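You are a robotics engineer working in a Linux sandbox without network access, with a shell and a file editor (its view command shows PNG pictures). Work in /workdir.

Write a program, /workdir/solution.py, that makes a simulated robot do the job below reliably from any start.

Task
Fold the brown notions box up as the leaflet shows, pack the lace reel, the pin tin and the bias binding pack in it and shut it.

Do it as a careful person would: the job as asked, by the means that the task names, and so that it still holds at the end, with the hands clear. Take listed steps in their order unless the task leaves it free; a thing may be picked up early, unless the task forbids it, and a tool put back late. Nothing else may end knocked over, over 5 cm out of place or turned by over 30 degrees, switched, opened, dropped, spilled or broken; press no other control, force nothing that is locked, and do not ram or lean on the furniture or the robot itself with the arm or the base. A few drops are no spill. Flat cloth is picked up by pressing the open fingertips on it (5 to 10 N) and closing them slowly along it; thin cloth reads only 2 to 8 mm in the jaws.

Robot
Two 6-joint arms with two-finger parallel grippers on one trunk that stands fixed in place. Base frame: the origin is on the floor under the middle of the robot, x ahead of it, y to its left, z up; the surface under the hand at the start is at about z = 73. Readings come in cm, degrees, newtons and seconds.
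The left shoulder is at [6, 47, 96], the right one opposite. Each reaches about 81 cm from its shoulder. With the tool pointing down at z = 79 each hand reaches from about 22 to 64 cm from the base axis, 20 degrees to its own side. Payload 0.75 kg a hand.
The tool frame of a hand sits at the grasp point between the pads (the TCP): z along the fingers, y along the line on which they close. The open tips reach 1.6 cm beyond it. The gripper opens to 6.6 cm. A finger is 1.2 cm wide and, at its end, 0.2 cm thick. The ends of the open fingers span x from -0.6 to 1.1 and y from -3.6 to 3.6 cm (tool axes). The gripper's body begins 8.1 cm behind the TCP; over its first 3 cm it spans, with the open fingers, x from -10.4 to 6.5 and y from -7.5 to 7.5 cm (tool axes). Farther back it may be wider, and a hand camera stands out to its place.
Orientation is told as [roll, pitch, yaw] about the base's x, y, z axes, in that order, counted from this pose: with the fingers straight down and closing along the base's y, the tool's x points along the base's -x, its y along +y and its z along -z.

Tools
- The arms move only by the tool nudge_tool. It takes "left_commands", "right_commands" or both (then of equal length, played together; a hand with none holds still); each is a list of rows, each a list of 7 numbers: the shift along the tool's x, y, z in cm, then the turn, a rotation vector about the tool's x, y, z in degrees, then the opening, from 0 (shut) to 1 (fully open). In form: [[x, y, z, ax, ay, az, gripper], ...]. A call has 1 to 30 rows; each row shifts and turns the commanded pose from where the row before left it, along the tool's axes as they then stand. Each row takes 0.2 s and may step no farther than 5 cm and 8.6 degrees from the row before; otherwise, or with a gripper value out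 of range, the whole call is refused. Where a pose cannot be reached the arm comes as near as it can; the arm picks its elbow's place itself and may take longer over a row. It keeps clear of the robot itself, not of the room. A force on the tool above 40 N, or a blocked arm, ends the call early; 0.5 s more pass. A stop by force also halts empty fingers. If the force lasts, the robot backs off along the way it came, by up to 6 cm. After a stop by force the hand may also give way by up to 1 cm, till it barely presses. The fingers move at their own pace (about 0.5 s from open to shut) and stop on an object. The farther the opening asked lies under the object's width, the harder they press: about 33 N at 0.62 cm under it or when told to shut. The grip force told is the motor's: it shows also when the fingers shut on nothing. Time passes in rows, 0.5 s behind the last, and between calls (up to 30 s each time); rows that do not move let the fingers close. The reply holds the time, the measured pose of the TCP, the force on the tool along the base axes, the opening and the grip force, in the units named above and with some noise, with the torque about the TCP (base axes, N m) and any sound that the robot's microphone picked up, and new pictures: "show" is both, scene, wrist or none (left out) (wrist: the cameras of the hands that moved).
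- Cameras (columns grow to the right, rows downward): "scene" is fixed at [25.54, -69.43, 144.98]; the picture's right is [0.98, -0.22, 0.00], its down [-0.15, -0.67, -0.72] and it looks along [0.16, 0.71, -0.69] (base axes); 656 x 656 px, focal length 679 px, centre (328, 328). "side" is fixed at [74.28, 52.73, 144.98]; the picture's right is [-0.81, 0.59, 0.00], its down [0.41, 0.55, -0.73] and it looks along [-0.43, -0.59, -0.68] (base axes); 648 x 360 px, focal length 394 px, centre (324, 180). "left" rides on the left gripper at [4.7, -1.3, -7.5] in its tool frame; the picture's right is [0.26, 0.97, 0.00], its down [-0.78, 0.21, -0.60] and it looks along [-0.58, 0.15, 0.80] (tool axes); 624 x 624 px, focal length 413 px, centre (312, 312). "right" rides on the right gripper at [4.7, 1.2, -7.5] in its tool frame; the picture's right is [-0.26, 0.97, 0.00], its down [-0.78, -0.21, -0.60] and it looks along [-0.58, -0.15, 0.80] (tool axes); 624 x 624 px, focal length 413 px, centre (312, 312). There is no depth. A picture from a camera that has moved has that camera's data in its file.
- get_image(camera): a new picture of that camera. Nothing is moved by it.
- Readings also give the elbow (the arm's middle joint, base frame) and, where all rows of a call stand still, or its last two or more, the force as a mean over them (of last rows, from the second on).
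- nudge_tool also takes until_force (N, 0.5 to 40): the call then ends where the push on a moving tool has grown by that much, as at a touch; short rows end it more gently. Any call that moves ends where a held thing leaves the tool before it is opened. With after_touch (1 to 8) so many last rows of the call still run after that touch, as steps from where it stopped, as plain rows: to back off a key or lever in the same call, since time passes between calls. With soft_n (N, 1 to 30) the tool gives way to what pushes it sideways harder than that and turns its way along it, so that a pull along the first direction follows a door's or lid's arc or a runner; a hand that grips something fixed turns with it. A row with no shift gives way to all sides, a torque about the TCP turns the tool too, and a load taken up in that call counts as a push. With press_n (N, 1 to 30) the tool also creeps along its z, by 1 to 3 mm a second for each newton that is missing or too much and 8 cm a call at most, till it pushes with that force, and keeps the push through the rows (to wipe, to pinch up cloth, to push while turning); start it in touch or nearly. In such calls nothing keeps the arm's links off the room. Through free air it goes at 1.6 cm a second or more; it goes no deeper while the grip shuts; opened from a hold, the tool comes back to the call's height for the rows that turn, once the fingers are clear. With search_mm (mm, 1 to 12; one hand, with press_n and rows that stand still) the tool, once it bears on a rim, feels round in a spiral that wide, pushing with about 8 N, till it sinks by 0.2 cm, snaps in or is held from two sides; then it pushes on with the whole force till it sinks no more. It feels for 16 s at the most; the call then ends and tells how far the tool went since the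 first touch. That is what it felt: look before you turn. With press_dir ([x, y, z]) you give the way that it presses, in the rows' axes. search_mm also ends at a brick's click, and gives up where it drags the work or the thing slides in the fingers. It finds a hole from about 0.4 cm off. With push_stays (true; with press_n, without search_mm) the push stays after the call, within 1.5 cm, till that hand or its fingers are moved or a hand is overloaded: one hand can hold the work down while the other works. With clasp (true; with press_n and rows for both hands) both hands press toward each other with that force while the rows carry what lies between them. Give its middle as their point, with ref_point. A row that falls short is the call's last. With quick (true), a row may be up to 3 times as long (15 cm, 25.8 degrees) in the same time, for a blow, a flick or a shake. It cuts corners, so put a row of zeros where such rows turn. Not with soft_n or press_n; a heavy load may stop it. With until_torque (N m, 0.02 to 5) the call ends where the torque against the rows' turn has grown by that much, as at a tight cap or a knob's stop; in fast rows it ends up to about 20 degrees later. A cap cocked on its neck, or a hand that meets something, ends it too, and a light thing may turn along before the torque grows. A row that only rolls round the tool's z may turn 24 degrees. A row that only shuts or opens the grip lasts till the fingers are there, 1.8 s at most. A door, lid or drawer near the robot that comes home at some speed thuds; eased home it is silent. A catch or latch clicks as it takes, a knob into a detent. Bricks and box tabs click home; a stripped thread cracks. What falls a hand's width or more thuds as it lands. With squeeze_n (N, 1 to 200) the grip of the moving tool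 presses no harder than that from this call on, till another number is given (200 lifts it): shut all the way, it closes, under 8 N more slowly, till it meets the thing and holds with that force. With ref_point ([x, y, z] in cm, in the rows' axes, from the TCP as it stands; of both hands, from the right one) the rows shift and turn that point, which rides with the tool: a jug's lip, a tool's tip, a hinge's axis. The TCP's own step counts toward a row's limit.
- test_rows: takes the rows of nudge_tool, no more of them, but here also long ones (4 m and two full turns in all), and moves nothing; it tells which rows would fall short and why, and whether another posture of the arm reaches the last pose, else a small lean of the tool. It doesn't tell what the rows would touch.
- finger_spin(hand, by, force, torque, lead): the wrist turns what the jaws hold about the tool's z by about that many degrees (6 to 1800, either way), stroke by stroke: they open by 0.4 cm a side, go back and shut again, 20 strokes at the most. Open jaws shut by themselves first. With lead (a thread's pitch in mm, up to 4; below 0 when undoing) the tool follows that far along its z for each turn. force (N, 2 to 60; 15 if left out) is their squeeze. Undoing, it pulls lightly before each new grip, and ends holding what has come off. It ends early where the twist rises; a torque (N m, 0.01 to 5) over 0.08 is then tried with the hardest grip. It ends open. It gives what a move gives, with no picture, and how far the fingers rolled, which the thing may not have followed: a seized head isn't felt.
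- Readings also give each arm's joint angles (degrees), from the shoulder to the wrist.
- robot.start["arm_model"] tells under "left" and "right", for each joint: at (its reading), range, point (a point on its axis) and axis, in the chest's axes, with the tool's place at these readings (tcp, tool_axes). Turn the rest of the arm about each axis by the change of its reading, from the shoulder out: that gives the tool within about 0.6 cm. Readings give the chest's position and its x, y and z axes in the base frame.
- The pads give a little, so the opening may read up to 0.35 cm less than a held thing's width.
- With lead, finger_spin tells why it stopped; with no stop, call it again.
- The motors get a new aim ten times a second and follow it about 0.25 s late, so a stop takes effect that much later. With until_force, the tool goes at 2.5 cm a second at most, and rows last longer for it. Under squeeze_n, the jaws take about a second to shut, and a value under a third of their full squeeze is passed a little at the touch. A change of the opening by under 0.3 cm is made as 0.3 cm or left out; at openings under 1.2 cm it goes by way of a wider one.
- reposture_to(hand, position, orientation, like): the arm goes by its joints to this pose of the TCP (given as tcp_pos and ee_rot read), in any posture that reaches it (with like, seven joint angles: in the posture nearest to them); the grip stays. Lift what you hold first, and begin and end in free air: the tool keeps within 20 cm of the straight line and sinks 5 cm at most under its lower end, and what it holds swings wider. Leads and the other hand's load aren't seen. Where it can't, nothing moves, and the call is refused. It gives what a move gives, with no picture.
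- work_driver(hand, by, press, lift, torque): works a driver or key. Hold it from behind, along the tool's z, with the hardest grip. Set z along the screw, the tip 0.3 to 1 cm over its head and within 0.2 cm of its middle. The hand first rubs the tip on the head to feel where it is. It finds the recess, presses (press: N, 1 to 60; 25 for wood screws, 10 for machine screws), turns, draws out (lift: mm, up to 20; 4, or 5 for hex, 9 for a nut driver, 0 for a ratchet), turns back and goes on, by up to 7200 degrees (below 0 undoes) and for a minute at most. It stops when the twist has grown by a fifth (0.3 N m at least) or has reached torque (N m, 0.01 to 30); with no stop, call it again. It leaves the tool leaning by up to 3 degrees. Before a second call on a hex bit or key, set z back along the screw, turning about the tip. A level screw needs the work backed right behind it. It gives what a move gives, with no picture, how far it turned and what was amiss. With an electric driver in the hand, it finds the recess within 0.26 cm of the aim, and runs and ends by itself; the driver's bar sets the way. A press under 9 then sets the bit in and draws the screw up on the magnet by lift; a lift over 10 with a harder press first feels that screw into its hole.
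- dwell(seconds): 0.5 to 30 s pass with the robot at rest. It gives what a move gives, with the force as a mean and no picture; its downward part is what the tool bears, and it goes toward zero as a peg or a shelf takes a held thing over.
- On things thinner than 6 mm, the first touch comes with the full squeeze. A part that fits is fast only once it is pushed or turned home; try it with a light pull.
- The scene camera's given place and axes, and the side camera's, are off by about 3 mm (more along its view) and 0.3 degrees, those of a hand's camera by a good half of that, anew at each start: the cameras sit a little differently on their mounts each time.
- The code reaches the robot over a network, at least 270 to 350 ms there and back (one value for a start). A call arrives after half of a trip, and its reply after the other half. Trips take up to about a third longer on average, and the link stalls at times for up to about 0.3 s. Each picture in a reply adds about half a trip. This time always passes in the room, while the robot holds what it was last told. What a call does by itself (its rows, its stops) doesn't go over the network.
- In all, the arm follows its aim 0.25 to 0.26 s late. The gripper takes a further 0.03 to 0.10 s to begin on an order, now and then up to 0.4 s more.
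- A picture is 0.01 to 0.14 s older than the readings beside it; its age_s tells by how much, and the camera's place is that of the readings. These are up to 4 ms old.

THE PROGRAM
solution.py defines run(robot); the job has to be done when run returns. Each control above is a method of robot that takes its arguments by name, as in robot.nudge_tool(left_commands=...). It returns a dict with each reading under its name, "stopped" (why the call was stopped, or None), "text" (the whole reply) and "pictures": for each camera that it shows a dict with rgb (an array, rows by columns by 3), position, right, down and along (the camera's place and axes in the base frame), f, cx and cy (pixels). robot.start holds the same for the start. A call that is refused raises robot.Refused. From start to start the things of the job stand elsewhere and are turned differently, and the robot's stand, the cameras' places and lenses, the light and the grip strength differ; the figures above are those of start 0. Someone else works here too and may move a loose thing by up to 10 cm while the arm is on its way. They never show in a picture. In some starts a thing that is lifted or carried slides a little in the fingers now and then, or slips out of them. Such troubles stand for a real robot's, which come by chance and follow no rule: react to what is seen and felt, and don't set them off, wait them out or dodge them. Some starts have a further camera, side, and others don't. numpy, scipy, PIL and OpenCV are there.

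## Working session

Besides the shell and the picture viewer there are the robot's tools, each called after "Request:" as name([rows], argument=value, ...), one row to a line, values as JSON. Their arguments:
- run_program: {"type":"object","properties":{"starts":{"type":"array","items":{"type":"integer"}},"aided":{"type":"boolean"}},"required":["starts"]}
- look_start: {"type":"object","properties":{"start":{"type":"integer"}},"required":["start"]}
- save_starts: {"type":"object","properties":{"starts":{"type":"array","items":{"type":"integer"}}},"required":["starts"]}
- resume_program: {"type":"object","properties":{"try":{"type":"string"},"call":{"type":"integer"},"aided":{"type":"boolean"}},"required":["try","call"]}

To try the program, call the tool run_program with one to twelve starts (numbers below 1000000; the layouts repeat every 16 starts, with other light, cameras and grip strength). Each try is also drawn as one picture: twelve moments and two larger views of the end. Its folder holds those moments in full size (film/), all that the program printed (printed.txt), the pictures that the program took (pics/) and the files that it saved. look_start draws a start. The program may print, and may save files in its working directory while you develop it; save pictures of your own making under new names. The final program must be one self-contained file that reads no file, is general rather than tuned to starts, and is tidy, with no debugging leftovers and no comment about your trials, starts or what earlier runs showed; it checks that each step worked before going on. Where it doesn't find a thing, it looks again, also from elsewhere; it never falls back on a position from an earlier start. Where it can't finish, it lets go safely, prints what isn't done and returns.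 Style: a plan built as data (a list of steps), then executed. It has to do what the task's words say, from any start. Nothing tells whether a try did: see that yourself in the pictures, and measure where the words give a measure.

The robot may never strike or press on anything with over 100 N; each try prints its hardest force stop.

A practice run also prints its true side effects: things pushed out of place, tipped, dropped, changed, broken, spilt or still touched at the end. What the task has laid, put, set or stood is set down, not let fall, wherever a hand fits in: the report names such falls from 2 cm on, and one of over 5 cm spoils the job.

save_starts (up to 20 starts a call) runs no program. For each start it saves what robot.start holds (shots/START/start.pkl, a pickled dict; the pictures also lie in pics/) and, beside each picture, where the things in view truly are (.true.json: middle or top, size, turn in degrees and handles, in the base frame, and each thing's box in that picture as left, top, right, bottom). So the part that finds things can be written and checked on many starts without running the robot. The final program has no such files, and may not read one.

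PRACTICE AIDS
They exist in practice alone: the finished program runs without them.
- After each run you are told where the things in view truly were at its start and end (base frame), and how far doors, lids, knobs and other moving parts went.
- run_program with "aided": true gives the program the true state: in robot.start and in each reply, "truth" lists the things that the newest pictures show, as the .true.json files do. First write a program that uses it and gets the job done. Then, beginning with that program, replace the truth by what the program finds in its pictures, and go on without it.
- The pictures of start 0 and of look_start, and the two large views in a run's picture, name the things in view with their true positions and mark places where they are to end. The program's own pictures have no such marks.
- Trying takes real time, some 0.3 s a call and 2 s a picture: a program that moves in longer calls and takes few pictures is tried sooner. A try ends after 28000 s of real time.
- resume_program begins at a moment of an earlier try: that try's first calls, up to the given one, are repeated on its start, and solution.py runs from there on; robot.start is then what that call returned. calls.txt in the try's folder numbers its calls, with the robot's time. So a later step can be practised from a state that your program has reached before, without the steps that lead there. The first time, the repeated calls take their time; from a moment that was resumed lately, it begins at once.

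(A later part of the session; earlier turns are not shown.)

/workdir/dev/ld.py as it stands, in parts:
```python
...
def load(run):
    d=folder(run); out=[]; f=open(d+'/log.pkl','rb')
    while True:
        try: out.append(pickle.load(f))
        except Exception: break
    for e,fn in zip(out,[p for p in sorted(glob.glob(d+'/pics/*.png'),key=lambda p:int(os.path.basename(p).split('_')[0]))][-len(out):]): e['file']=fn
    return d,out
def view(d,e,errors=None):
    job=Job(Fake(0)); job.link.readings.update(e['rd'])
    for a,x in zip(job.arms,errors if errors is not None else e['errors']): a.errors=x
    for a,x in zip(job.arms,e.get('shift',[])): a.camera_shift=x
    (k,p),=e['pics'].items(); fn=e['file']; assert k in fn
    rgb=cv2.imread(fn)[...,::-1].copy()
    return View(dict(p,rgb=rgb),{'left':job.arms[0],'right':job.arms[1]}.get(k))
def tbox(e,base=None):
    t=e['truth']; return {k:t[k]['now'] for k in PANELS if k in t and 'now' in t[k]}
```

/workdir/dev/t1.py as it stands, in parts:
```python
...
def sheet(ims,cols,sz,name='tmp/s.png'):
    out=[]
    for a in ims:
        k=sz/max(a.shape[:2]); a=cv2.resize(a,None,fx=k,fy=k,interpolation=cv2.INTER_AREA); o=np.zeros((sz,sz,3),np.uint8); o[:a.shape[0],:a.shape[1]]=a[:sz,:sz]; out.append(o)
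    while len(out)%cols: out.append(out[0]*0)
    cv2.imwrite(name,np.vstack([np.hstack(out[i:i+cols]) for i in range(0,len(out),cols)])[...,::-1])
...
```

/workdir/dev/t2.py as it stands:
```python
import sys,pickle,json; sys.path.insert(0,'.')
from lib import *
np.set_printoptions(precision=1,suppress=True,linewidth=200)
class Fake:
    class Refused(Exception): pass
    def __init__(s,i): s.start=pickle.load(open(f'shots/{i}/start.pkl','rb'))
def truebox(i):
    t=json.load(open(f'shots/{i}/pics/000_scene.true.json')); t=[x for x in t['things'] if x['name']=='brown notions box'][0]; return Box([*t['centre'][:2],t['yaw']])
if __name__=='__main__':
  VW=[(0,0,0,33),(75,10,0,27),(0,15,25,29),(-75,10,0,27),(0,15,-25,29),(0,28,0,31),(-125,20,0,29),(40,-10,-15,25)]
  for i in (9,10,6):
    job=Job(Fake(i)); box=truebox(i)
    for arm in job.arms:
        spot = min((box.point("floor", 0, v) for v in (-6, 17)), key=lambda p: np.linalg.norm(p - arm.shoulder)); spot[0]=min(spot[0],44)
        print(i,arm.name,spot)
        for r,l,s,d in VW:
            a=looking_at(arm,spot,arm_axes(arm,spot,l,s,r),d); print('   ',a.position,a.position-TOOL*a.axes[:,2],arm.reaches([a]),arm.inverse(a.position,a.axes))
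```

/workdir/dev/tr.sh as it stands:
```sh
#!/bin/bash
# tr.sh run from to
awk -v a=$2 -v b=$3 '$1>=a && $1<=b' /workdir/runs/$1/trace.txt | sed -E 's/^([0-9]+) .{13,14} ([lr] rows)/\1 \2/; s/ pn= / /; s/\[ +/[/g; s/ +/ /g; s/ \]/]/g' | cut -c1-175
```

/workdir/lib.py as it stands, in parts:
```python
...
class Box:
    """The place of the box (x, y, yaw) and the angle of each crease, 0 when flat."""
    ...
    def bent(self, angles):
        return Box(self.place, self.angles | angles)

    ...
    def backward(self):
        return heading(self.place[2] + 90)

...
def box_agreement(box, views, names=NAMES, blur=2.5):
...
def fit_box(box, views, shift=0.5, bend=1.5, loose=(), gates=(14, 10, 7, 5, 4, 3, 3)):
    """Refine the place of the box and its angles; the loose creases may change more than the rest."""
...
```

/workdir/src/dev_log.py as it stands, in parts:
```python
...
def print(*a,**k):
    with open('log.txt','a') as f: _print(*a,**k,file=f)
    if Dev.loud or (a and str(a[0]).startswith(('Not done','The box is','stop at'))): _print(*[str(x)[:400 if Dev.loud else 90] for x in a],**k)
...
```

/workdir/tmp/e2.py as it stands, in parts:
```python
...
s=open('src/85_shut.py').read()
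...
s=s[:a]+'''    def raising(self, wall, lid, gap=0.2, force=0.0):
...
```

```bash
cd /workdir; dev/tr.sh 128_start52 100 175 | cut -c1-200; ls dev
```

```text
100 l rows=11 tip=[38.06 5.3 73.58] off=[-0.26 -0.1 0.03] rot=[0.1 -0.1 -0.6] F=[4. -6. 9.] w=6.61 g=0.2 
100 r rows=11 tip=[38.23 -19.03 73.48] off=[-0.16 -0.23 -0.] rot=[-0. 0.3 -0.3] F=[0. 0. 12.] w=6.58 g=0.0 
101 r rows=6 tip=[38.34 -18.93 81.91] off=[-0.06 -0.13 -0.08] rot=[0.1 0.2 -0.1] F=[-0. -0. -7.] w=6.61 g=0.0 
102 r rows=5 tip=[34.23 -22.5 86.87] off=[-0.08 -0.06 -0.11] rot=[0.1 0.2 -0.1] F=[0. 0. -7.] w=6.61 g=0.1 
104 l rows=5 tip=[37.94 5.42 77.71] off=[-0.37 0. -0.29] rot=[0.6 0.3 -0.2] F=[1. -2. -8.] w=6.61 g=0.1 
105 l rows=3 tip=[38.3 11.78 74.45] off=[-0.18 0.14 -0.06] rot=[0.4 0.2 0.1] F=[-0. 1. 3.] w=6.61 g=0.1 
106 l rows=1 tip=[38.28 11.8 73.56] off=[-0.2 0.16 0.05] rot=[0.4 0.2 0.1] F=[-6. 7. 8.] w=6.61 g=0.1 
107 l rows=2 tip=[38.4 11.73 73.54] off=[-0.08 0.09 0.02] rot=[-0. 0.1 0.] F=[-3. 3. 22.] w=6.58 g=0.0 
108 l rows=1 tip=[38.41 11.75 73.54] off=[-0.08 0.11 0.03] rot=[-0. 0.1 0.1] F=[-8. 9. 24.] w=6.61 g=0.0 
109 l rows=1 tip=[38.4 11.75 73.53] off=[-0.08 0.12 0.02] rot=[-0. 0.1 0.1] F=[-4. 5. 29.] w=6.58 g=0.0 
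110 r rows=8 tip=[28.59 -21.31 87.] off=[0.01 0.05 -0.06] rot=[0.1 0.2 -0.3] F=[8. 8. -2.] w=6.61 g=0.1 
112 r rows=5 tip=[27.74 -16.82 75.75] off=[-0.14 -0.2 -0.12] rot=[-0.4 0.3 0.1] F=[-4. -5. 3.] w=6.61 g=0.1 
113 r rows=4 tip=[27.7 -16.82 73.56] off=[-0.17 -0.2 -0.11] rot=[-0.4 0.4 -0.] F=[-3. -5. 4.] w=6.61 g=0.0 
114 r rows=6 pn=15.0 tip=[27.8 -16.73 73.34] off=[-0.08 -0.12 -0.34] rot=[-0.2 0.2 -1.3] F=[-4. -6. 12.] w=6.47 g=0.1 
115 r rows=5 pn=15.0 tip=[28.36 -16.73 73.33] off=[0.18 -0.13 -0.34] rot=[0.1 -0. -1.1] F=[-12. -11. 19.] w=5.21 g=0.0 
116 r rows=8 pn=20.0 tip=[28.98 -16.77 74.12] off=[0.22 -0.17 -0.56] rot=[-0.1 -0.2 -1.1] F=[-13. -11. 22.] w=4.26 g=0.0 
117 r rows=8 pn=20.0 tip=[29.58 -16.78 74.79] off=[0.2 -0.18 -0.72] rot=[-0.7 0.3 -1.] F=[-15. -11. 21.] w=4.03 g=0.0 
118 r rows=15 tip=[27.48 -16.49 77.12] off=[0.12 0.12 -1.68] rot=[-0.1 0.3 -0.1] F=[6. 8. -4.] w=6.61 g=0.1 
119 r rows=3 tip=[27.55 -16.63 80.33] off=[0.18 -0.02 -1.67] rot=[-0. -0.1 -0.1] F=[1. 0. -7.] w=6.61 g=0.0 
120 r rows=0 tip=[27.34 -16.67 81.89] off=[-0.03 -0.06 -0.11] rot=[-0.1 -0.1 -0.1] F=[0. -0. -7.] w=6.61 g=0.1 
121 r rows=2 tip=[28.72 -21.47 87.09] off=[0.05 0. 0.03] rot=[0.1 -0.1 0.1] F=[6. 6. -3.] w=6.61 g=0.0 
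123 r rows=5 tip=[28.02 -16.93 75.75] off=[-0.17 -0.29 -0.11] rot=[-0.5 0.3 -0.1] F=[-4. -5. 3.] w=6.61 g=0.0 
124 r rows=4 tip=[28.13 -16.74 73.66] off=[-0.07 -0.1 -0.01] rot=[-0.1 -0. 0.] F=[-0. -1. 4.] w=6.61 g=0.0 
125 r rows=6 pn=15.0 tip=[28.17 -16.7 73.31] off=[-0.03 -0.07 -0.35] rot=[-0. -0.2 -1.2] F=[-3. -5. 10.] w=6.52 g=0.0 
126 r rows=5 pn=15.0 tip=[28.79 -16.74 73.29] off=[0.28 -0.12 -0.37] rot=[0.5 -0.3 -1.1] F=[-10. -7. 16.] w=5.18 g=0.0 
127 r rows=8 pn=20.0 tip=[29.41 -16.75 74.08] off=[0.31 -0.14 -0.59] rot=[0. -0.4 -1.1] F=[-13. -10. 22.] w=4.23 g=0.1 
128 r rows=8 pn=20.0 tip=[30. -16.77 74.79] off=[0.3 -0.16 -0.71] rot=[-0.6 0. -0.9] F=[-13. -10. 21.] w=4.06 g=0.0 
129 r rows=15 tip=[27.64 -16.58 77.17] off=[-0.04 0.06 -1.63] rot=[-0.1 0.3 0.1] F=[5. 8. -5.] w=6.61 g=0.0 
130 r rows=3 tip=[27.63 -16.7 80.33] off=[-0.06 -0.06 -1.67] rot=[0. 0.1 0.1] F=[-0. 1. -7.] w=6.61 g=0.1 
131 r rows=0 tip=[27.63 -16.72 81.92] off=[-0.06 -0.09 -0.08] rot=[-0. 0.1 0.1] F=[0. 1. -7.] w=6.61 g=0.0 
132 r rows=2 tip=[29.01 -21.44 87.01] off=[-0.03 0.06 -0.05] rot=[-0.1 -0.1 0.] F=[6. 7. -3.] w=6.61 g=0.1 
134 r rows=4 tip=[28.28 -16.82 75.79] off=[-0.15 -0.1 -0.08] rot=[-0.1 0.2 -0.2] F=[-2. -4. 4.] w=6.61 g=0.0 
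135 r rows=4 tip=[28.16 -16.95 73.55] off=[-0.26 -0.22 -0.11] rot=[-0.5 0.5 -0.] F=[-2. -3. 4.] w=6.61 g=0.0 
136 r rows=6 pn=15.0 tip=[28.22 -16.89 73.33] off=[-0.21 -0.17 -0.33] rot=[-0.4 0.3 -0.9] F=[-5. -6. 11.] w=6.5 g=0.0 
137 r rows=5 pn=15.0 tip=[28.77 -16.9 73.28] off=[0.03 -0.2 -0.38] rot=[-0. -0.1 -1.1] F=[-11. -8. 14.] w=5.18 g=0.1 
138 r rows=8 pn=20.0 tip=[29.45 -16.93 74.1] off=[0.12 -0.23 -0.57] rot=[-0.4 -0.1 -1.1] F=[-15. -12. 21.] w=4.2 g=0.0 
139 r rows=8 pn=20.0 tip=[30.04 -16.91 74.73] off=[0.11 -0.23 -0.78] rot=[-0.7 0.6 -1.2] F=[-15. -12. 21.] w=3.98 g=0.0 
140 r rows=15 tip=[27.91 -16.62 77.16] off=[-0. 0.09 -1.64] rot=[0.1 0.2 -0.1] F=[5. 8. -5.] w=6.61 g=0.0 
141 r rows=3 tip=[27.91 -16.72 80.22] off=[-0.01 -0. -1.78] rot=[-0. 0.1 0.] F=[-0. -0. -6.] w=6.61 g=0.0 
142 r rows=0 tip=[27.9 -16.8 81.91] off=[-0.02 -0.08 -0.09] rot=[-0. 0.1 -0.] F=[0. 0. -7.] w=6.61 g=0.0 
143 r rows=2 tip=[29.35 -21.54 87.06] off=[0.05 0.03 -0.] rot=[-0. -0.1 -0.1] F=[6. 6. -2.] w=6.61 g=0.0 
145 r rows=4 tip=[28.46 -16.95 75.79] off=[-0.27 -0.19 -0.07] rot=[-0.3 0.2 -0.1] F=[-4. -6. 3.] w=6.61 g=0.0 
146 r rows=4 tip=[28.45 -16.95 73.57] off=[-0.28 -0.18 -0.1] rot=[-0.4 0.3 -0.2] F=[-2. -3. 4.] w=6.61 g=0.1 
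147 r rows=6 pn=15.0 tip=[28.54 -16.85 73.32] off=[-0.19 -0.09 -0.34] rot=[-0.2 0.1 -1.4] F=[-4. -6. 12.] w=6.52 g=0.1 
148 r rows=5 pn=15.0 tip=[29.14 -16.9 73.3] off=[0.1 -0.16 -0.36] rot=[0.1 -0. -0.9] F=[-12. -9. 16.] w=5.15 g=0.1 
149 r rows=8 pn=20.0 tip=[29.76 -16.89 74.1] off=[0.11 -0.17 -0.57] rot=[-0.2 -0.2 -1.1] F=[-15. -11. 22.] w=4.17 g=0.1 
150 r rows=8 pn=20.0 tip=[30.32 -16.9 74.76] off=[0.08 -0.2 -0.75] rot=[-0.5 0.4 -1.1] F=[-15. -11. 21.] w=4.03 g=0.2 
151 r rows=15 tip=[28.23 -16.67 77.14] off=[0.02 0.1 -1.66] rot=[0.1 0.5 -0.1] F=[6. 8. -4.] w=6.58 g=0.0 
152 r rows=3 tip=[28.26 -16.81 80.19] off=[0.03 -0.05 -1.81] rot=[0. 0.1 -0.1] F=[0. -0. -6.] w=6.58 g=0.1 
153 r rows=0 tip=[28.25 -16.86 81.92] off=[0.03 -0.09 -0.08] rot=[0. 0.1 -0.1] F=[0. 1. -7.] w=6.58 g=0.0 
154 r rows=2 tip=[29.7 -21.57 87.03] off=[0.05 0.03 -0.03] rot=[0.1 -0.2 -0.1] F=[5. 6. -3.] w=6.58 g=0.0 
156 r rows=4 tip=[28.69 -17.08 75.75] off=[-0.32 -0.27 -0.1] rot=[-0.5 0.3 -0.] F=[-4. -5. 4.] w=6.58 g=0.1 
157 r rows=4 tip=[28.64 -17.09 73.47] off=[-0.36 -0.27 -0.19] rot=[-0.7 0.5 -0.] F=[-3. -5. 4.] w=6.58 g=0.0 
158 r rows=6 pn=15.0 tip=[28.75 -17. 73.33] off=[-0.26 -0.19 -0.33] rot=[-0.5 0.4 -1.2] F=[-5. -8. 11.] w=6.44 g=0.0 
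159 r rows=5 pn=15.0 tip=[29.38 -17.02 73.28] off=[0.06 -0.22 -0.36] rot=[-0.2 -0.1 -1.2] F=[-12. -10. 16.] w=5.15 g=0.1 
160 r rows=8 pn=20.0 tip=[30.04 -17.01 74.1] off=[0.12 -0.24 -0.57] rot=[-0.5 -0.1 -1.2] F=[-14. -11. 21.] w=4.17 g=0.0 
161 r rows=8 pn=20.0 tip=[30.62 -17.03 74.76] off=[0.1 -0.28 -0.75] rot=[-1.1 0.4 -1.1] F=[-17. -12. 22.] w=4.0 g=0.0 
162 r rows=15 tip=[28.49 -16.66 77.11] off=[-0.02 0.15 -1.69] rot=[-0.1 0.3 -0.1] F=[6. 8. -5.] w=6.61 g=0.2 
163 r rows=3 tip=[28.54 -16.77 80.25] off=[0.02 0.04 -1.75] rot=[-0.1 0. -0.1] F=[1. 0. -7.] w=6.61 g=0.1 
164 r rows=0 tip=[28.51 -16.84 81.93] off=[-0.01 -0.03 -0.07] rot=[-0.1 0. -0.] F=[0. 0. -7.] w=6.61 g=0.0 
165 r rows=2 tip=[30.05 -21.63 86.95] off=[0.07 0.01 -0.11] rot=[0.1 -0. 0.2] F=[6. 6. -3.] w=6.61 g=0.0 
167 r rows=4 tip=[29.34 -16.98 75.86] off=[-0.04 -0.13 0.02] rot=[-0. -0. -0.] F=[-2. -2. 4.] w=6.61 g=0.0 
168 r rows=4 tip=[29.2 -17.08 73.58] off=[-0.18 -0.22 -0.06] rot=[-0.4 0.2 -0.2] F=[-2. -2. 4.] w=6.61 g=0.0 
169 r rows=6 pn=15.0 tip=[29.24 -17.06 73.27] off=[-0.14 -0.2 -0.37] rot=[-0.4 0.1 -1.4] F=[-5. -6. 12.] w=6.5 g=0.0 
170 r rows=5 pn=15.0 tip=[29.86 -17.08 73.25] off=[0.17 -0.24 -0.38] rot=[-0.1 -0.2 -1.1] F=[-11. -8. 18.] w=5.21 g=0.0 
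171 r rows=8 pn=20.0 tip=[30.46 -17.06 74.07] off=[0.2 -0.26 -0.58] rot=[-0.3 -0.4 -1.4] F=[-15. -12. 22.] w=4.23 g=0.0 
172 r rows=8 pn=20.0 tip=[31.03 -17.07 74.77] off=[0.17 -0.29 -0.72] rot=[-0.7 0.1 -1.2] F=[-15. -12. 20.] w=4.0 g=0.0 
173 r rows=15 tip=[28.96 -16.83 77.19] off=[0.09 0.04 -1.61] rot=[0.2 0.5 -0.2] F=[6. 8. -5.] w=6.61 g=0.0 
174 r rows=3 tip=[28.97 -16.95 80.34] off=[0.08 -0.08 -1.66] rot=[-0. -0.1 -0.] F=[0. -0. -7.] w=6.61 g=0.1 
175 r rows=0 tip=[28.83 -16.92 81.86] off=[-0.05 -0.04 -0.14] rot=[-0. -0.1 -0.] F=[1. -1. -7.] w=6.61 g=0.1 
an1.py
an2.py
an3.py
an4.py
back.py
base.py
bench.py
box.py
col.py
dry.py
e1.py
e10.py
e11.py
e12.py
e13.py
e14.py
e15.py
e16.py
e17.py
e18.py
e19.py
e2.py
e20.py
e21.py
e22.py
e23.py
e24.py
e25.py
e26.py
e27.py
e28.py
e29.py
e3.py
e30.py
e31.py
e32.py
e33.py
e34.py
e35.py
e36.py
e37.py
e38.py
e39.py
e4.py
e40.py
e41.py
e42.py
e5.py
e6.py
e7.py
e8.py
e9.py
ed.py
fit0.py
fitlib.py
h1.py
hand.py
kin.py
last4.py
ld.py
mot.py
ops.py
ov.py
r1.py
t1.py
t2.py
tr.sh
tries.py
```

```bash
cd /workdir; cat dev/t1.py | head -40; cat > tmp/a.py <<'E'
import sys; sys.path.insert(0,'dev')
from ld import *
d,L=load('128_52')
ims=[]
for e in L:
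    if 103<=e['n']<=135:
        v=view(d,e); b=Box(*e['box'])
        print(e['n'],e['tag'],list(e['pics']),b.place,b['left side'],tbox(e).get('left side'))
        if e['n'] in (111,122):
            for a in range(0,25,3):
                bb=fit_box(b.bent({'left side':a}),[v],bend=0)
                g,c=box_agreement(bb,[v],blur=4.0); print('   ',a,round(g,1),round(c,1),round(g-0.4*c,1),bb.place)
            ims.append(v.rgb)
cv2.imwrite('tmp/s.png',np.hstack(ims)[...,::-1])
E
python3 tmp/a.py
```

```text
import sys,pickle,json,time; sys.path.insert(0,'.')
from lib import *
np.set_printoptions(precision=2,suppress=True,linewidth=200)
def draw(box,view,cam=None):
    im=view.rgb.copy(); im[view.fingers>0]=im[view.fingers>0]//2+np.uint8([0,0,100]); p,n=view.card.pixel.astype(int),view.card.normal; im[p[:,1],p[:,0]]=(0,255,0)
    e=box_edges(box,view,cam or view.camera())
    for q,n,w in zip(e.pixel,e.normal,e.weight): cv2.line(im,tuple(np.int32(q*16)),tuple(np.int32((q+3*n)*16)),(255,0,255) if w==1 else (255,0,0),1,cv2.LINE_AA,4)
    return im
def sheet(ims,cols,sz,name='tmp/s.png'):
    out=[]
    for a in ims:
        k=sz/max(a.shape[:2]); a=cv2.resize(a,None,fx=k,fy=k,interpolation=cv2.INTER_AREA); o=np.zeros((sz,sz,3),np.uint8); o[:a.shape[0],:a.shape[1]]=a[:sz,:sz]; out.append(o)
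    while len(out)%cols: out.append(out[0]*0)
    cv2.imwrite(name,np.vstack([np.hstack(out[i:i+cols]) for i in range(0,len(out),cols)])[...,::-1])
if __name__=='__main__':
    ims=[]
    for i in range(16):
        s=pickle.load(open(f'shots/{i}/start.pkl','rb')); t=json.load(open(f'shots/{i}/pics/000_scene.true.json')); t=[x for x in t['things'] if x['name']=='brown notions box'][0]
        V=[View(s['pictures']['scene'])]; t0=time.time(); b=find_blank(V); a=box_agreement(b,V)
        print(i,b.place-[*t['centre'][:2],t['yaw']],a,round(a[0]/a[1],2),round(time.time()-t0,1),s['chest position']); ims.append(draw(b,V[0]))
    sheet([ims[i] for i in(0,11,13,15)],2,656)
103 lay the blank ready ['right'] [ 38.3 -14.   -0. ] 0.0 None
111 fold the near side up ['right'] [ 38.21 -14.45   0.22] 0.0 0.0
    0 236.6 241.0 140.2 [ 38.36 -14.61  -0.04]
    3 236.7 241.0 140.3 [ 38.36 -14.61  -0.05]
    6 236.2 241.0 139.8 [ 38.37 -14.62  -0.04]
    9 235.6 241.0 139.2 [ 38.35 -14.62  -0.05]
    12 235.0 242.0 138.2 [ 38.34 -14.62  -0.06]
    15 233.1 242.0 136.3 [ 38.32 -14.62  -0.06]
    18 231.2 241.0 134.8 [ 38.3  -14.62  -0.08]
    21 229.1 239.0 133.5 [ 38.26 -14.62  -0.16]
    24 224.6 233.4 131.2 [ 38.2  -14.62  -0.33]
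122 fold the near side up ['right'] [ 38.32 -14.62  -0.06] 26.94382946117129 0.1
    0 237.1 241.0 140.7 [ 38.67 -14.54   0.51]
    3 237.1 241.0 140.7 [ 38.67 -14.54   0.51]
    6 237.1 241.0 140.7 [ 38.67 -14.54   0.51]
    9 236.3 241.0 139.9 [ 38.66 -14.54   0.5 ]
    12 234.7 241.0 138.3 [ 38.64 -14.54   0.49]
    15 233.7 242.0 136.9 [ 38.62 -14.55   0.47]
    18 232.0 241.4 135.4 [ 38.59 -14.54   0.44]
    21 229.1 238.4 133.8 [ 38.53 -14.55   0.28]
    24 224.5 233.4 131.1 [ 38.49 -14.54   0.2 ]
133 fold the near side up ['right'] [ 38.62 -14.54   0.47] 26.81113071024536 0.1
```

View /workdir/tmp/s.png

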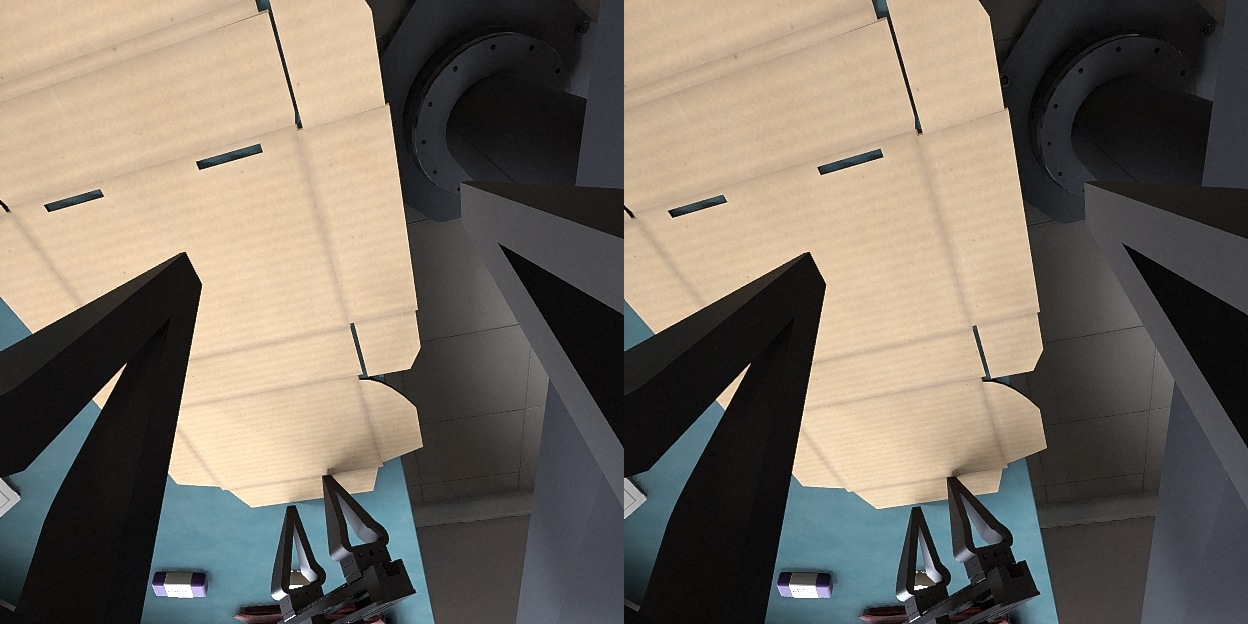

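```bash
cd /workdir; cat > tmp/a.py <<'E'
import sys,re; sys.path.insert(0,'dev')
from ld import *
for d in sorted(glob.glob('runs/128_*')+glob.glob('runs/121_*')+glob.glob('runs/11[23]_*')):
    d,L=load(d); T=[l.split() for l in open(d+'/trace.txt')]; raw=open(d+'/trace.txt').read().split('\n'); out=[]
    for i,l in enumerate(raw[:-2]):
        if 'rows=8 pn=20.0' in l and 'rows=8 pn=20.0' in raw[i+1]:
            n=int(l.split()[0]); g=[(float(re.search(r' w=(\S+)',x)[1]),float(re.search(r' g=(\S+)',x)[1])) for x in raw[i-1:i+2]]
            k=[j for j,e in enumerate(L) if e['n']>n]
            if not k: continue
            e=L[k[0]]; tag=e['tag']
            way=1 if Box(*e['box']).backward[1]>0 else -1; near,far=('left','right')[::way]
            name='inner wall' if 'inner' in tag else (near if 'near' in tag else far)+' side'
            nxt=L[k[1]]['box'][1][name] if len(k)>1 else -1
            prev=[p for p in L if p['n']<n and name in p['truth'] and 'now' in p['truth'][name]]
            t0=prev[-1]['truth'][name]['now'] if prev else -1
            out.append(f"{'I' if 'inner' in tag else 'N' if 'near' in tag else 'F'}{'f' if 'pn=20' in raw[i-1] else 'r'} {t0:.0f}>{tbox(e).get(name,-1):.0f} g={g[0][1]:.0f},{g[1][1]:.0f},{g[2][1]:.0f}")
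    print(d[5:],' | '.join(out))
E
python3 tmp/a.py; dev/tr.sh 128_start61 124 168 | cut -c1-170 | grep pn=
```

```text
112_start0 Nf 0>20 g=10,10,9 | Nr 20>32 g=10,8,7 | Ff 0>3 g=8,0,0 | Fr 3>8 g=10,0,0 | Fr 8>22 g=10,9,1 | Fr 22>30 g=7,0,0 | If 0>11 g=4,10,8 | Ir 11>22 g=10,9,8
112_start10 
112_start11 Nf 0>19 g=11,10,8 | Nr 19>32 g=10,8,5 | Ff 0>8 g=8,10,0 | Fr 8>18 g=10,5,0 | Fr 18>23 g=7,6,0 | If 0>13 g=0,11,10 | Ir 13>28 g=8,6,3
112_start12 
112_start13 Nf 0>20 g=10,12,5 | Nr 20>32 g=12,3,5 | Ff 0>3 g=5,0,0 | Ff 3>20 g=3,12,3 | Fr 20>28 g=5,2,0 | If -0>11 g=4,10,6 | Ir 11>20 g=13,7,4
112_start2 Nf 0>20 g=7,12,6 | Nr 20>32 g=13,4,5 | Ff 0>1 g=6,0,0 | Ff 1>13 g=4,12,0 | Fr 13>24 g=10,4,0 | If 0>12 g=7,11,6 | Ir 12>20 g=10,8,3
112_start3 
112_start8 
113_start1 Nf 0>21 g=10,9,8 | Nr 21>33 g=10,10,8 | Ff 0>19 g=3,9,6 | Fr 19>26 g=10,5,0 | If -0>11 g=0,10,9 | Ir 11>23 g=9,9,9
113_start10 Nr 0>0 g=0,0,0 | Nr 0>0 g=0,0,0 | Nf 0>21 g=10,9,9 | Nr 21>33 g=10,10,8 | Ff 0>17 g=4,10,0 | Fr 17>24 g=10,6,4 | If 0>12 g=5,10,8 | Ir 12>24 g=10,9,8
113_start12 Nf 0>20 g=12,11,6 | Nr 20>32 g=12,6,7 | Ff 0>7 g=2,10,0 | Fr 7>21 g=12,10,5 | Fr 21>30 g=6,2,23 | If 0>14 g=0,10,11 | Ir 14>24 g=13,6,7
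113_start3 Nf 0>20 g=11,11,7 | Nr 20>32 g=11,7,5 | Ff 0>10 g=6,10,0 | Fr 10>-1 g=10,10,0 | Fr 10>23 g=10,3,0 | If -0>11 g=0,11,8 | Ir 11>22 g=11,10,7
113_start4 Nr 0>0 g=10,0,0 | Nr 0>4 g=10,0,0 | Nr 4>22 g=10,9,9 | Nr 22>34 g=10,8,8 | Ff 0>19 g=4,10,6 | Fr 19>29 g=10,5,0 | If -0>9 g=9,4,8 | Ir 9>20 g=10,9,9 | Ir 20>30 g=10,11,8
113_start5 Nf 0>20 g=13,10,6 | Nr 20>33 g=10,6,8 | Ff 0>8 g=8,10,0 | Fr 8>22 g=10,10,2 | Fr 22>29 g=11,2,0 | If -0>11 g=7,10,8 | Ir 11>20 g=10,10,6
113_start6 Nf 0>20 g=10,10,8 | Nr 20>34 g=10,6,7 | Ff 0>20 g=5,11,7 | Fr 20>27 g=11,6,0 | If 1>14 g=0,11,9 | Ir 14>29 g=8,8,9
113_start8 Nf 0>20 g=12,13,10 | Nr 20>32 g=10,10,6 | Ff 0>18 g=9,9,4 | Fr 18>28 g=10,6,0 | If 0>11 g=0,10,8 | Ir 11>23 g=13,10,5
121_start14 Nf 0>20 g=10,9,8 | Nr 20>32 g=10,10,8 | Ff 0>14 g=9,10,0 | Fr 14>26 g=10,6,1 | Ir -0>10 g=10,9,8 | Ir 10>21 g=10,10,9
121_start15 Nf 0>20 g=9,10,9 | Nr 20>32 g=9,10,10 | Ff 0>18 g=4,10,3 | Fr 18>27 g=10,5,0 | If -0>12 g=0,10,9 | Ir 12>22 g=10,10,9
121_start22 Nf 0>20 g=12,12,7 | Nr 20>32 g=12,2,6 | Ff 0>16 g=5,12,0 | Fr 16>21 g=12,4,0 | Fr 21>30 g=6,2,24 | If 0>11 g=8,12,7 | Ir 11>21 g=13,7,4
121_start26 Nf 0>19 g=10,7,4 | Nr 19>31 g=7,8,9 | Ff 0>14 g=9,10,0 | Fr 14>25 g=10,5,0 | Ir 0>-0 g=11,0,0 | If -0>11 g=12,11,9 | Ir 11>20 g=12,8,10
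121_start32 Nr 0>0 g=12,0,0 | Nf 0>20 g=11,11,6 | Nr 20>32 g=10,1,6 | Ff 0>6 g=1,9,0 | Fr 6>22 g=12,8,2 | Fr 22>26 g=7,4,2 | If -0>12 g=3,10,11 | Ir 12>25 g=10,6,10
121_start43 Nf 0>20 g=13,13,4 | Nr 20>32 g=10,8,2 | Ff 0>18 g=4,12,3 | Fr 18>25 g=10,3,0 | If -0>14 g=0,11,11 | Ir 14>25 g=11,6,7
121_start7 Nf 0>21 g=9,9,8 | Nr 21>33 g=10,8,7 | Ff 0>16 g=6,10,0 | Fr 16>26 g=9,4,0 | If 0>11 g=7,10,7 | Ir 11>19 g=10,12,4 | Ir 19>27 g=10,9,5
121_start9 Nr 0>19 g=11,10,11 | Nr 19>32 g=11,6,8 | Ff 0>14 g=5,10,0 | Fr 14>25 g=12,6,5 | If -0>11 g=1,11,8 | Ir 11>22 g=11,9,5
128_start48 Nf 0>20 g=12,12,7 | Nr 20>32 g=10,6,8 | Ff 0>17 g=3,12,0 | Fr 17>19 g=13,5,0 | Fr 19>24 g=7,5,0 | If 0>12 g=6,11,9 | Ir 12>24 g=10,8,5
128_start49 Nr 0>1 g=10,0,0 | Nr 1>20 g=10,10,8 | Nr 20>33 g=10,10,8 | Ff 0>14 g=7,10,0 | Fr 14>26 g=9,10,2 | If 0>12 g=8,10,9 | Ir 12>23 g=10,9,8
128_start50 Nf 0>20 g=10,10,10 | Nr 20>33 g=9,8,9 | Ff 0>13 g=6,10,0 | Fr 13>26 g=9,10,0 | If 0>12 g=6,10,8 | Ir 12>23 g=10,10,9
128_start51 Nr 0>19 g=13,9,8 | Nr 19>32 g=12,8,8 | Ff 0>17 g=3,12,0 | Fr 17>25 g=12,7,0 | If 0>11 g=2,12,8 | Ir 11>24 g=12,7,10
128_start52 Nr 0>0 g=0,0,0 | Nr 0>0 g=0,0,0 | Nr 0>0 g=0,0,0 | Nr 0>0 g=0,0,0 | Nr 0>0 g=0,0,0 | Nr 0>0 g=0,0,0 | Nr 0>0 g=9,0,0 | Nf 0>20 g=13,10,6 | Nr 20>29 g=11,4,0 | Ff 0>6 g=0,9,0 | Fr 6>22 g=10,8,0 | Fr 22>24 g=11,7,0 | Fr 24>26 g=7,3,0 | If -0>11 g=4,11,8 | Ir 11>20 g=13,6,6
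128_start53 Nf 0>20 g=13,12,8 | Nr 20>32 g=12,6,5 | Ff 0>9 g=7,12,0 | Fr 9>24 g=12,11,1 | If -0>11 g=10,7,7 | Ir 11>21 g=12,9,5
128_start54 Nf 0>19 g=11,7,6 | Nr 19>31 g=7,8,8 | Ff 0>18 g=3,10,0 | Fr 18>38 g=10,6,23 | Fr 18>38 g=5,0,0 | If 0>11 g=7,11,8 | Ir 11>22 g=10,6,4
128_start56 Nf 0>20 g=9,10,9 | Nr 20>32 g=10,9,8 | Ff 0>18 g=10,13,3 | Fr 18>26 g=10,6,0 | If 0>14 g=0,10,10 | Ir 14>24 g=10,10,8
128_start60 Nf 0>20 g=11,12,8 | Nr 20>32 g=11,6,8 | Ff 0>10 g=8,10,0 | Fr 10>24 g=11,6,3 | If 0>12 g=0,11,9 | Ir 12>21 g=12,10,5
128_start61 Nr 0>0 g=10,0,0 | Nr 0>0 g=9,0,0 | Nr 0>0 g=10,0,0 | Nr 0>0 g=10,0,0 | Nr 0>0 g=10,0,0 | Nr 0>5 g=9,0,0 | Nr 5>23 g=10,10,7 | Nr 23>33 g=10,7,8 | Ff 0>17 g=2,9,0 | Fr 17>27 g=10,5,0 | If 0>10 g=10,10,8 | Ir 10>21 g=10,9,8
134 r rows=6 pn=15.0 tip=[27.82 -16.08 73.21] off=[0.1 -0.14 -0.33] rot=[-0.1 -0.1 -1.3] F=[-4. -5. 11.] w=6.53 g=0.1 
135 r rows=5 pn=15.0 tip=[28.02 -16.1 73.23] off=[0. -0.15 -0.32] rot=[-0.1 -0.2 -1.1] F=[-15. -10. 18.] w=6.15 g=10.1 
136 r rows=8 pn=20.0 tip=[28.46 -16.13 74.14] off=[0.31 -0.18 -0.42] rot=[-0.3 -0.5 -1.1] F=[-14. -11. 24.] w=5.54 g=0.1 
137 r rows=8 pn=20.0 tip=[29.16 -16.14 74.86] off=[0.42 -0.18 -0.54] rot=[-0.8 -0.2 -1.3] F=[-13. -9. 21.] w=4.97 g=0.1 
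147 r rows=6 pn=15.0 tip=[27.63 -16.08 73.23] off=[-0.09 -0.13 -0.31] rot=[-0.2 -0.1 -1.3] F=[-5. -8. 11.] w=6.53 g=0.0 
148 r rows=5 pn=15.0 tip=[27.93 -16.08 73.22] off=[-0.08 -0.12 -0.32] rot=[-0.2 -0.2 -1.3] F=[-14. -10. 17.] w=5.9 g=9.4 
149 r rows=8 pn=20.0 tip=[28.39 -16.14 74.16] off=[0.12 -0.18 -0.41] rot=[-0.3 -0.5 -0.9] F=[-13. -9. 20.] w=5.33 g=0.1 
150 r rows=8 pn=20.0 tip=[29.13 -16.14 74.81] off=[0.29 -0.18 -0.61] rot=[-0.6 -0.4 -1.2] F=[-14. -10. 22.] w=4.63 g=0.2 
160 r rows=6 pn=15.0 tip=[27.67 -16.22 73.23] off=[-0.09 -0.24 -0.31] rot=[-0.1 -0.1 -1.3] F=[-5. -7. 11.] w=6.54 g=0.1 
161 r rows=5 pn=15.0 tip=[27.99 -16.26 73.23] off=[-0.07 -0.27 -0.32] rot=[-0.2 -0.1 -1.2] F=[-13. -11. 18.] w=5.92 g=9.7 
162 r rows=8 pn=20.0 tip=[28.4 -16.26 74.18] off=[0.1 -0.27 -0.39] rot=[-0.4 -0.3 -1.] F=[-14. -9. 20.] w=5.35 g=0.1 
163 r rows=8 pn=20.0 tip=[29.19 -16.3 74.83] off=[0.31 -0.32 -0.59] rot=[-0.6 -0.2 -1.4] F=[-13. -9. 21.] w=4.66 g=0.1 
```

```bash
cd /workdir; dev/tr.sh 128_start54 194 206 | cut -c1-200; grep -n -B3 -A3 "g=2[2-5]" runs/121_start22/trace.txt | grep "fold the far s" | cut -c1-220; grep -n -B3 -A3 "g=2[2-5]" runs/113_start12/trace.txt | grep "fold the far s" | cut -c1-220
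```

```text
195 l rows=4 tip=[49.08 14.03 76.04] off=[-0.11 -0.01 -0.04] rot=[-0.1 0.2 -0.2] F=[0. -1. 4.] w=6.6 g=0.1 
196 l rows=4 tip=[49.02 14.04 73.84] off=[-0.16 0. -0.05] rot=[0. 0.3 -0.2] F=[-0. 0. 4.] w=6.6 g=0.0 
197 l rows=6 pn=15.0 tip=[49.15 13.99 73.53] off=[-0.04 -0.04 -0.35] rot=[-0.1 -0.1 -0.7] F=[-4. 4. 17.] w=6.6 g=0.0 
198 l rows=5 pn=15.0 tip=[49.33 13.94 73.54] off=[0.42 -0.1 -0.32] rot=[-0.4 -0.8 0.] F=[8. 0. 18.] w=5.8 g=9.5 
199 l rows=8 pn=20.0 tip=[48.97 13.9 74.48] off=[0.41 -0.14 -0.39] rot=[-0.4 -0.7 -0.1] F=[4. 3. 21.] w=5.54 g=6.0 
200 l rows=8 pn=20.0 tip=[48.63 13.87 75.03] off=[0.75 -0.18 -0.6] rot=[-0.7 -1.9 0.2] F=[3. 3. 21.] w=4.78 g=23.3 
201 l rows=15 tip=[48.64 13.85 75.07] off=[-2.36 -0.16 -4.21] rot=[-1.1 -45.7 0.3] F=[-0. -0. 1.] w=4.73 g=11.2 stopped in row 2 (left hand): the force 
202 r rows=2 tip=[38.74 -14.15 73.57] off=[0.15 -0.05 0.05] rot=[0.6 0.1 -1.6] F=[-4. -6. 23.] w=6.6 g=0.0 
203 l rows=8 tip=[46.32 13.9 76.8] off=[-0.17 -0.01 -0.36] rot=[0.3 0.3 0.] F=[7. -7. -8.] w=6.55 g=0.0 
204 l rows=7 tip=[46.2 13.98 94.65] off=[-0.28 0.07 -0.34] rot=[0.6 0.3 -0.1] F=[1. 0. -7.] w=6.55 g=0.0 
205 l rows=0 tip=[46.37 13.99 94.8] off=[-0.12 0.1 -0.19] rot=[0.1 0.5 0.] F=[-1. -1. -6.] w=6.55 g=0.1 
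206 l rows=10 tip=[48.87 14.31 75.88] off=[-0.3 0.25 -0.2] rot=[0.6 0.4 0.2] F=[-10. 8. 2.] w=6.55 g=0.1 
182-218 fold the far s l rows=6 pn=15.0 tip=[48.4  14.66 73.64] off=[ 0.01 -0.12 -0.36] rot=[-0.1 -0.2 -0.6] F=[-9.  6. 18.] w=6.6 g=0.1  
183-219 fold the far s l rows=5 pn=15.0 tip=[48.58 14.65 73.66] off=[ 0.47 -0.13 -0.31] rot=[-0.3 -0.8 -0.1] F=[ 8.  1. 10.] w=5.59 g=6.0  
184-220 fold the far s l rows=8 pn=20.0 tip=[48.31 14.6  74.48] off=[ 0.63 -0.17 -0.45] rot=[-0.4 -1.1 -0.3] F=[ 4.  1. 22.] w=5.21 g=2.2  
185:221 fold the far s l rows=8 pn=20.0 tip=[47.86 14.5  75.06] off=[ 0.86 -0.26 -0.61] rot=[-0.8 -2.   0.1] F=[ 3.  3. 24.] w=4.71 g=24.3  
186-222 fold the far s l rows=16 pn= tip=[49.08 15.14 76.18] off=[-0.07  0.35 -2.62] rot=[ 0.  -0.  -0.1] F=[-11.   9.   2.] w=6.6 g=0.1  
187-223 fold the far s l rows=3 pn= tip=[48.9  15.24 79.11] off=[-0.24  0.44 -2.89] rot=[ 0.2  0.4 -0.1] F=[ 1. -0. -7.] w=6.6 g=0.0  
188-224 fold the far s l rows=0 pn= tip=[49.03 14.88 81.76] off=[-0.11  0.08 -0.24] rot=[ 0.2  0.4 -0. ] F=[ 0. -0. -6.] w=6.6 g=0.0  
202-240 fold the far s l rows=7 pn= tip=[41.51 20.18 86.11] off=[ 0.14 -0.03 -0.  ] rot=[0.  0.4 0.1] F=[ 8. -8. -2.] w=6.58 g=0.0  
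146-183 fold the far s r rows=6 pn=15.0 tip=[ 49.29 -16.26  73.69] off=[ 0.09  0.07 -0.31] rot=[-0.1 -0.1  0.5] F=[-7. -6. 17.] w=6.6 g=0.4  
147-184 fold the far s r rows=5 pn=15.0 tip=[ 49.28 -16.24  73.68] off=[ 0.37  0.09 -0.29] rot=[ 0.2 -0.7  0.1] F=[ 4. -1. 12.] w=5.6 g=6.4  
148-185 fold the far s r rows=8 pn=20.0 tip=[ 49.02 -16.21  74.52] off=[ 0.53  0.12 -0.41] rot=[ 0.3 -1.   0.1] F=[ 3. -2. 23.] w=5.16 g=2.0  
149:186 fold the far s r rows=8 pn=20.0 tip=[ 48.69 -16.16  75.09] off=[ 0.88  0.17 -0.57] rot=[ 0.8 -1.9 -0.2] F=[ 4. -2. 19.] w=4.64 g=23.4  
150-187 fold the far s r rows=16 pn= tip=[ 49.81 -16.58  76.47] off=[-0.16 -0.25 -2.33] rot=[-0.1 -0.1 -0. ] F=[-11.  -8.   3.] w=6.6 g=0.1  
151-188 fold the far s r rows=3 pn= tip=[ 49.68 -16.56  79.59] off=[-0.28 -0.23 -2.41] rot=[-0.2  0.4 -0.1] F=[ 2.  2. -7.] w=6.6 g=0.1  
152-189 fold the far s r rows=0 pn= tip=[ 49.93 -16.42  81.84] off=[-0.02 -0.09 -0.16] rot=[-0.2  0.4  0.1] F=[ 0.  0. -6.] w=6.6 g=0.0  
153-190 fold the far s r rows=2 pn= tip=[ 48.89 -21.23  86.95] off=[ 0.18 -0.03 -0.11] rot=[-0.  -0.3  0.1] F=[11.  7. -2.] w=6.6 g=0.1  
154-192 fold the far s r rows=5 pn= tip=[ 48.79 -16.92  73.59] off=[-0.    0.08  0.12] rot=[-0.2 -0.1  0.3] F=[1. 0. 3.] w=6.2 g=0.1  
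155:193 fold the far s r rows=11 pn= tip=[ 46.64 -16.92  75.98] off=[ 0.08  0.   -0.01] rot=[-0.1 -0.1 -0.1] F=[13.  9. -6.] w=0.2 g=24.9  
156:194 fold the far s r rows=21 pn= tip=[ 46.47 -16.87  76.03] off=[-0.09  0.04  0.04] rot=[ 0.1 -0.2 -0. ] F=[-9. -7.  2.] w=0.2 g=24.6  
157-195 fold the far s r rows=7 pn= tip=[ 46.29 -16.98  79.75] off=[-0.25 -0.06 -0.24] rot=[-0.2  0.3  0.1] F=[-1.  1. -6.] w=6.6 g=0.0  
158-196 fold the far s r rows=2 pn= tip=[ 46.41 -16.95  81.76] off=[-0.13 -0.03 -0.24] rot=[-0.1  0.2  0.1] F=[-0.  0. -6.] w=6.6 g=0.0  
159-197 fold the far s r rows=6 pn= tip=[ 42.65 -21.63  86.12] off=[0.09 0.04 0.  ] rot=[ 0.1  0.3 -0.1] F=[ 8.  6. -3.] w=6.6 g=0.2  
166-205 fold the far s r rows=8 pn= tip=[ 42.39 -21.67  86.08] off=[-0.05  0.16 -0.04] rot=[-0.2  0.1 -0.1] F=[ 8.  8. -2.] w=6.6 g=0.1  
```

Request:
save_starts(starts=[60,200,201,202,203,204,205,206,207,208,209,210,211,212,213,214,215,216,217,218])

```text
shots/60: start.pkl, pics/000_scene.true.json, pics/000_right.true.json, pics/000_left.true.json, pics/000_side.true.json
shots/200: start.pkl, pics/000_scene.true.json, pics/000_right.true.json, pics/000_left.true.json, pics/000_side.true.json
shots/201: start.pkl, pics/000_scene.true.json, pics/000_right.true.json, pics/000_left.true.json, pics/000_side.true.json
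shots/202: start.pkl, pics/000_scene.true.json, pics/000_right.true.json, pics/000_left.true.json, pics/000_side.true.json
shots/203: start.pkl, pics/000_scene.true.json, pics/000_right.true.json, pics/000_left.true.json, pics/000_side.true.json
shots/204: start.pkl, pics/000_scene.true.json, pics/000_right.true.json, pics/000_left.true.json, pics/000_side.true.json
shots/205: start.pkl, pics/000_scene.true.json, pics/000_right.true.json, pics/000_left.true.json, pics/000_side.true.json
shots/206: start.pkl, pics/000_scene.true.json, pics/000_right.true.json, pics/000_left.true.json, pics/000_side.true.json
shots/207: start.pkl, pics/000_scene.true.json, pics/000_right.true.json, pics/000_left.true.json, pics/000_side.true.json
shots/208: start.pkl, pics/000_scene.true.json, pics/000_right.true.json, pics/000_left.true.json, pics/000_side.true.json
shots/209: start.pkl, pics/000_scene.true.json, pics/000_right.true.json, pics/000_left.true.json, pics/000_side.true.json
shots/210: start.pkl, pics/000_scene.true.json, pics/000_right.true.json, pics/000_left.true.json, pics/000_side.true.json
shots/211: start.pkl, pics/000_scene.true.json, pics/000_right.true.json, pics/000_left.true.json, pics/000_side.true.json
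shots/212: start.pkl, pics/000_scene.true.json, pics/000_right.true.json, pics/000_left.true.json, pics/000_side.true.json
shots/213: start.pkl, pics/000_scene.true.json, pics/000_right.true.json, pics/000_left.true.json, pics/000_side.true.json
shots/214: start.pkl, pics/000_scene.true.json, pics/000_right.true.json, pics/000_left.true.json, pics/000_side.true.json
shots/215: start.pkl, pics/000_scene.true.json, pics/000_right.true.json, pics/000_left.true.json, pics/000_side.true.json
shots/216: start.pkl, pics/000_scene.true.json, pics/000_right.true.json, pics/000_left.true.json, pics/000_side.true.json
shots/217: start.pkl, pics/000_scene.true.json, pics/000_right.true.json, pics/000_left.true.json, pics/000_side.true.json
shots/218: start.pkl, pics/000_scene.true.json, pics/000_right.true.json, pics/000_left.true.json, pics/000_side.true.json
```

Request:
save_starts(starts=[219,220,221,222,223,224,225,226,227,228,229,230,231,232,233,234,235,236,237,238])

```text
shots/219: start.pkl, pics/000_scene.true.json, pics/000_right.true.json, pics/000_left.true.json, pics/000_side.true.json
shots/220: start.pkl, pics/000_scene.true.json, pics/000_right.true.json, pics/000_left.true.json, pics/000_side.true.json
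shots/221: start.pkl, pics/000_scene.true.json, pics/000_right.true.json, pics/000_left.true.json, pics/000_side.true.json
shots/222: start.pkl, pics/000_scene.true.json, pics/000_right.true.json, pics/000_left.true.json, pics/000_side.true.json
shots/223: start.pkl, pics/000_scene.true.json, pics/000_right.true.json, pics/000_left.true.json, pics/000_side.true.json
shots/224: start.pkl, pics/000_scene.true.json, pics/000_right.true.json, pics/000_left.true.json, pics/000_side.true.json
shots/225: start.pkl, pics/000_scene.true.json, pics/000_right.true.json, pics/000_left.true.json, pics/000_side.true.json
shots/226: start.pkl, pics/000_scene.true.json, pics/000_right.true.json, pics/000_left.true.json, pics/000_side.true.json
shots/227: start.pkl, pics/000_scene.true.json, pics/000_right.true.json, pics/000_left.true.json, pics/000_side.true.json
shots/228: start.pkl, pics/000_scene.true.json, pics/000_right.true.json, pics/000_left.true.json, pics/000_side.true.json
shots/229: start.pkl, pics/000_scene.true.json, pics/000_right.true.json, pics/000_left.true.json, pics/000_side.true.json
shots/230: start.pkl, pics/000_scene.true.json, pics/000_right.true.json, pics/000_left.true.json, pics/000_side.true.json
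shots/231: start.pkl, pics/000_scene.true.json, pics/000_right.true.json, pics/000_left.true.json, pics/000_side.true.json
shots/232: start.pkl, pics/000_scene.true.json, pics/000_right.true.json, pics/000_left.true.json, pics/000_side.true.json
shots/233: start.pkl, pics/000_scene.true.json, pics/000_right.true.json, pics/000_left.true.json, pics/000_side.true.json
shots/234: start.pkl, pics/000_scene.true.json, pics/000_right.true.json, pics/000_left.true.json, pics/000_side.true.json
shots/235: start.pkl, pics/000_scene.true.json, pics/000_right.true.json, pics/000_left.true.json, pics/000_side.true.json
shots/236: start.pkl, pics/000_scene.true.json, pics/000_right.true.json, pics/000_left.true.json, pics/000_side.true.json
shots/237: start.pkl, pics/000_scene.true.json, pics/000_right.true.json, pics/000_left.true.json, pics/000_side.true.json
shots/238: start.pkl, pics/000_scene.true.json, pics/000_right.true.json, pics/000_left.true.json, pics/000_side.true.json
```

```bash
cd /workdir; cat > tmp/a.py <<'E'
import sys,re; sys.path.insert(0,'dev')
from ld import *
rows=[];ims=[]
for s in sorted(map(int,os.listdir('shots'))):
    S=pickle.load(open(f'shots/{s}/start.pkl','rb'))
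    for k,p in S['pictures'].items():
        rgb=cv2.GaussianBlur(p['rgb'].astype(np.float32),(0,0),1.0); r,g,b=np.moveaxis(rgb,2,0)
        m=(g>1.04*r)&(g>0.72*b)&(g>50)&(b>0.75*g)
        q=r[m]/g[m]; lo=np.percentile(q,10); mm=q<lo+0.06
        rows.append((s,k,m.mean(),mm.sum()/m.size,np.median(q),np.median(q[mm]),np.median((b[m]/g[m])[mm]),np.median(g[m][mm]),p['rgb']))
for k in ('scene','side','left','right'):
    A=np.array([r[2:8] for r in rows if r[1]==k]); print(k,len(A)); print(np.percentile(A,[0,5,50,95,100],axis=0))
rows.sort(key=lambda r:-r[5])
for r in rows[:8]+rows[-4:]: print(r[:2],np.array(r[2:8]))
sheet([r[8] for r in rows[:8]+rows[-4:]],4,300)
E
python3 tmp/a.py
```

```text
scene 56
[[  0.09   0.06   0.71   0.66   0.98  59.5 ]
 [  0.17   0.1    0.72   0.68   1.01  63.26]
 [  0.36   0.19   0.75   0.72   1.09 107.79]
 [  0.52   0.28   0.92   0.76   1.17 147.29]
 [  0.67   0.3    0.93   0.77   1.19 176.67]]
side 56
[[  0.06   0.01   0.73   0.51   0.97  55.14]
 [  0.1    0.02   0.74   0.59   0.98  68.41]
 [  0.27   0.13   0.81   0.72   1.09  99.18]
 [  0.54   0.21   0.93   0.78   1.19 148.83]
 [  0.73   0.21   0.95   0.78   1.25 166.06]]
left 56
[[  0.17   0.14   0.68   0.64   0.94  59.74]
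 [  0.22   0.16   0.68   0.66   1.    65.82]
 [  0.32   0.25   0.72   0.7    1.12 148.23]
 [  0.48   0.32   0.78   0.77   1.17 184.95]
 [  0.56   0.35   0.88   0.81   1.2  195.49]]
right 56
[[  0.13   0.1    0.67   0.67   0.95  61.91]
 [  0.16   0.13   0.69   0.68   0.97  65.44]
 [  0.29   0.22   0.74   0.72   1.06  91.26]
 [  0.38   0.28   0.78   0.77   1.14 128.95]
 [  0.6    0.29   0.85   0.83   1.16 154.73]]
(230, 'right') [ 0.16  0.13  0.84  0.83  0.97 75.03]
(60, 'left') [ 0.22  0.14  0.83  0.81  0.94 62.  ]
(204, 'right') [ 0.3   0.27  0.8   0.8   0.95 93.66]
(10, 'left') [ 0.17  0.15  0.8   0.79  0.99 65.96]
(204, 'side') [ 0.26  0.21  0.79  0.78  0.97 85.78]
(6, 'side') [ 0.19  0.14  0.79  0.78  0.97 73.88]
(6, 'right') [ 0.23  0.22  0.78  0.78  0.97 95.51]
(212, 'side') [ 0.21  0.18  0.78  0.78  1.05 72.79]
(216, 'side') [  0.15   0.03   0.77   0.61   1.2  114.46]
(218, 'side') [  0.14   0.02   0.77   0.53   1.25 128.58]
(208, 'side') [ 0.16  0.02  0.73  0.52  1.24 94.92]
(225, 'side') [  0.06   0.01   0.76   0.51   1.17 122.09]
```

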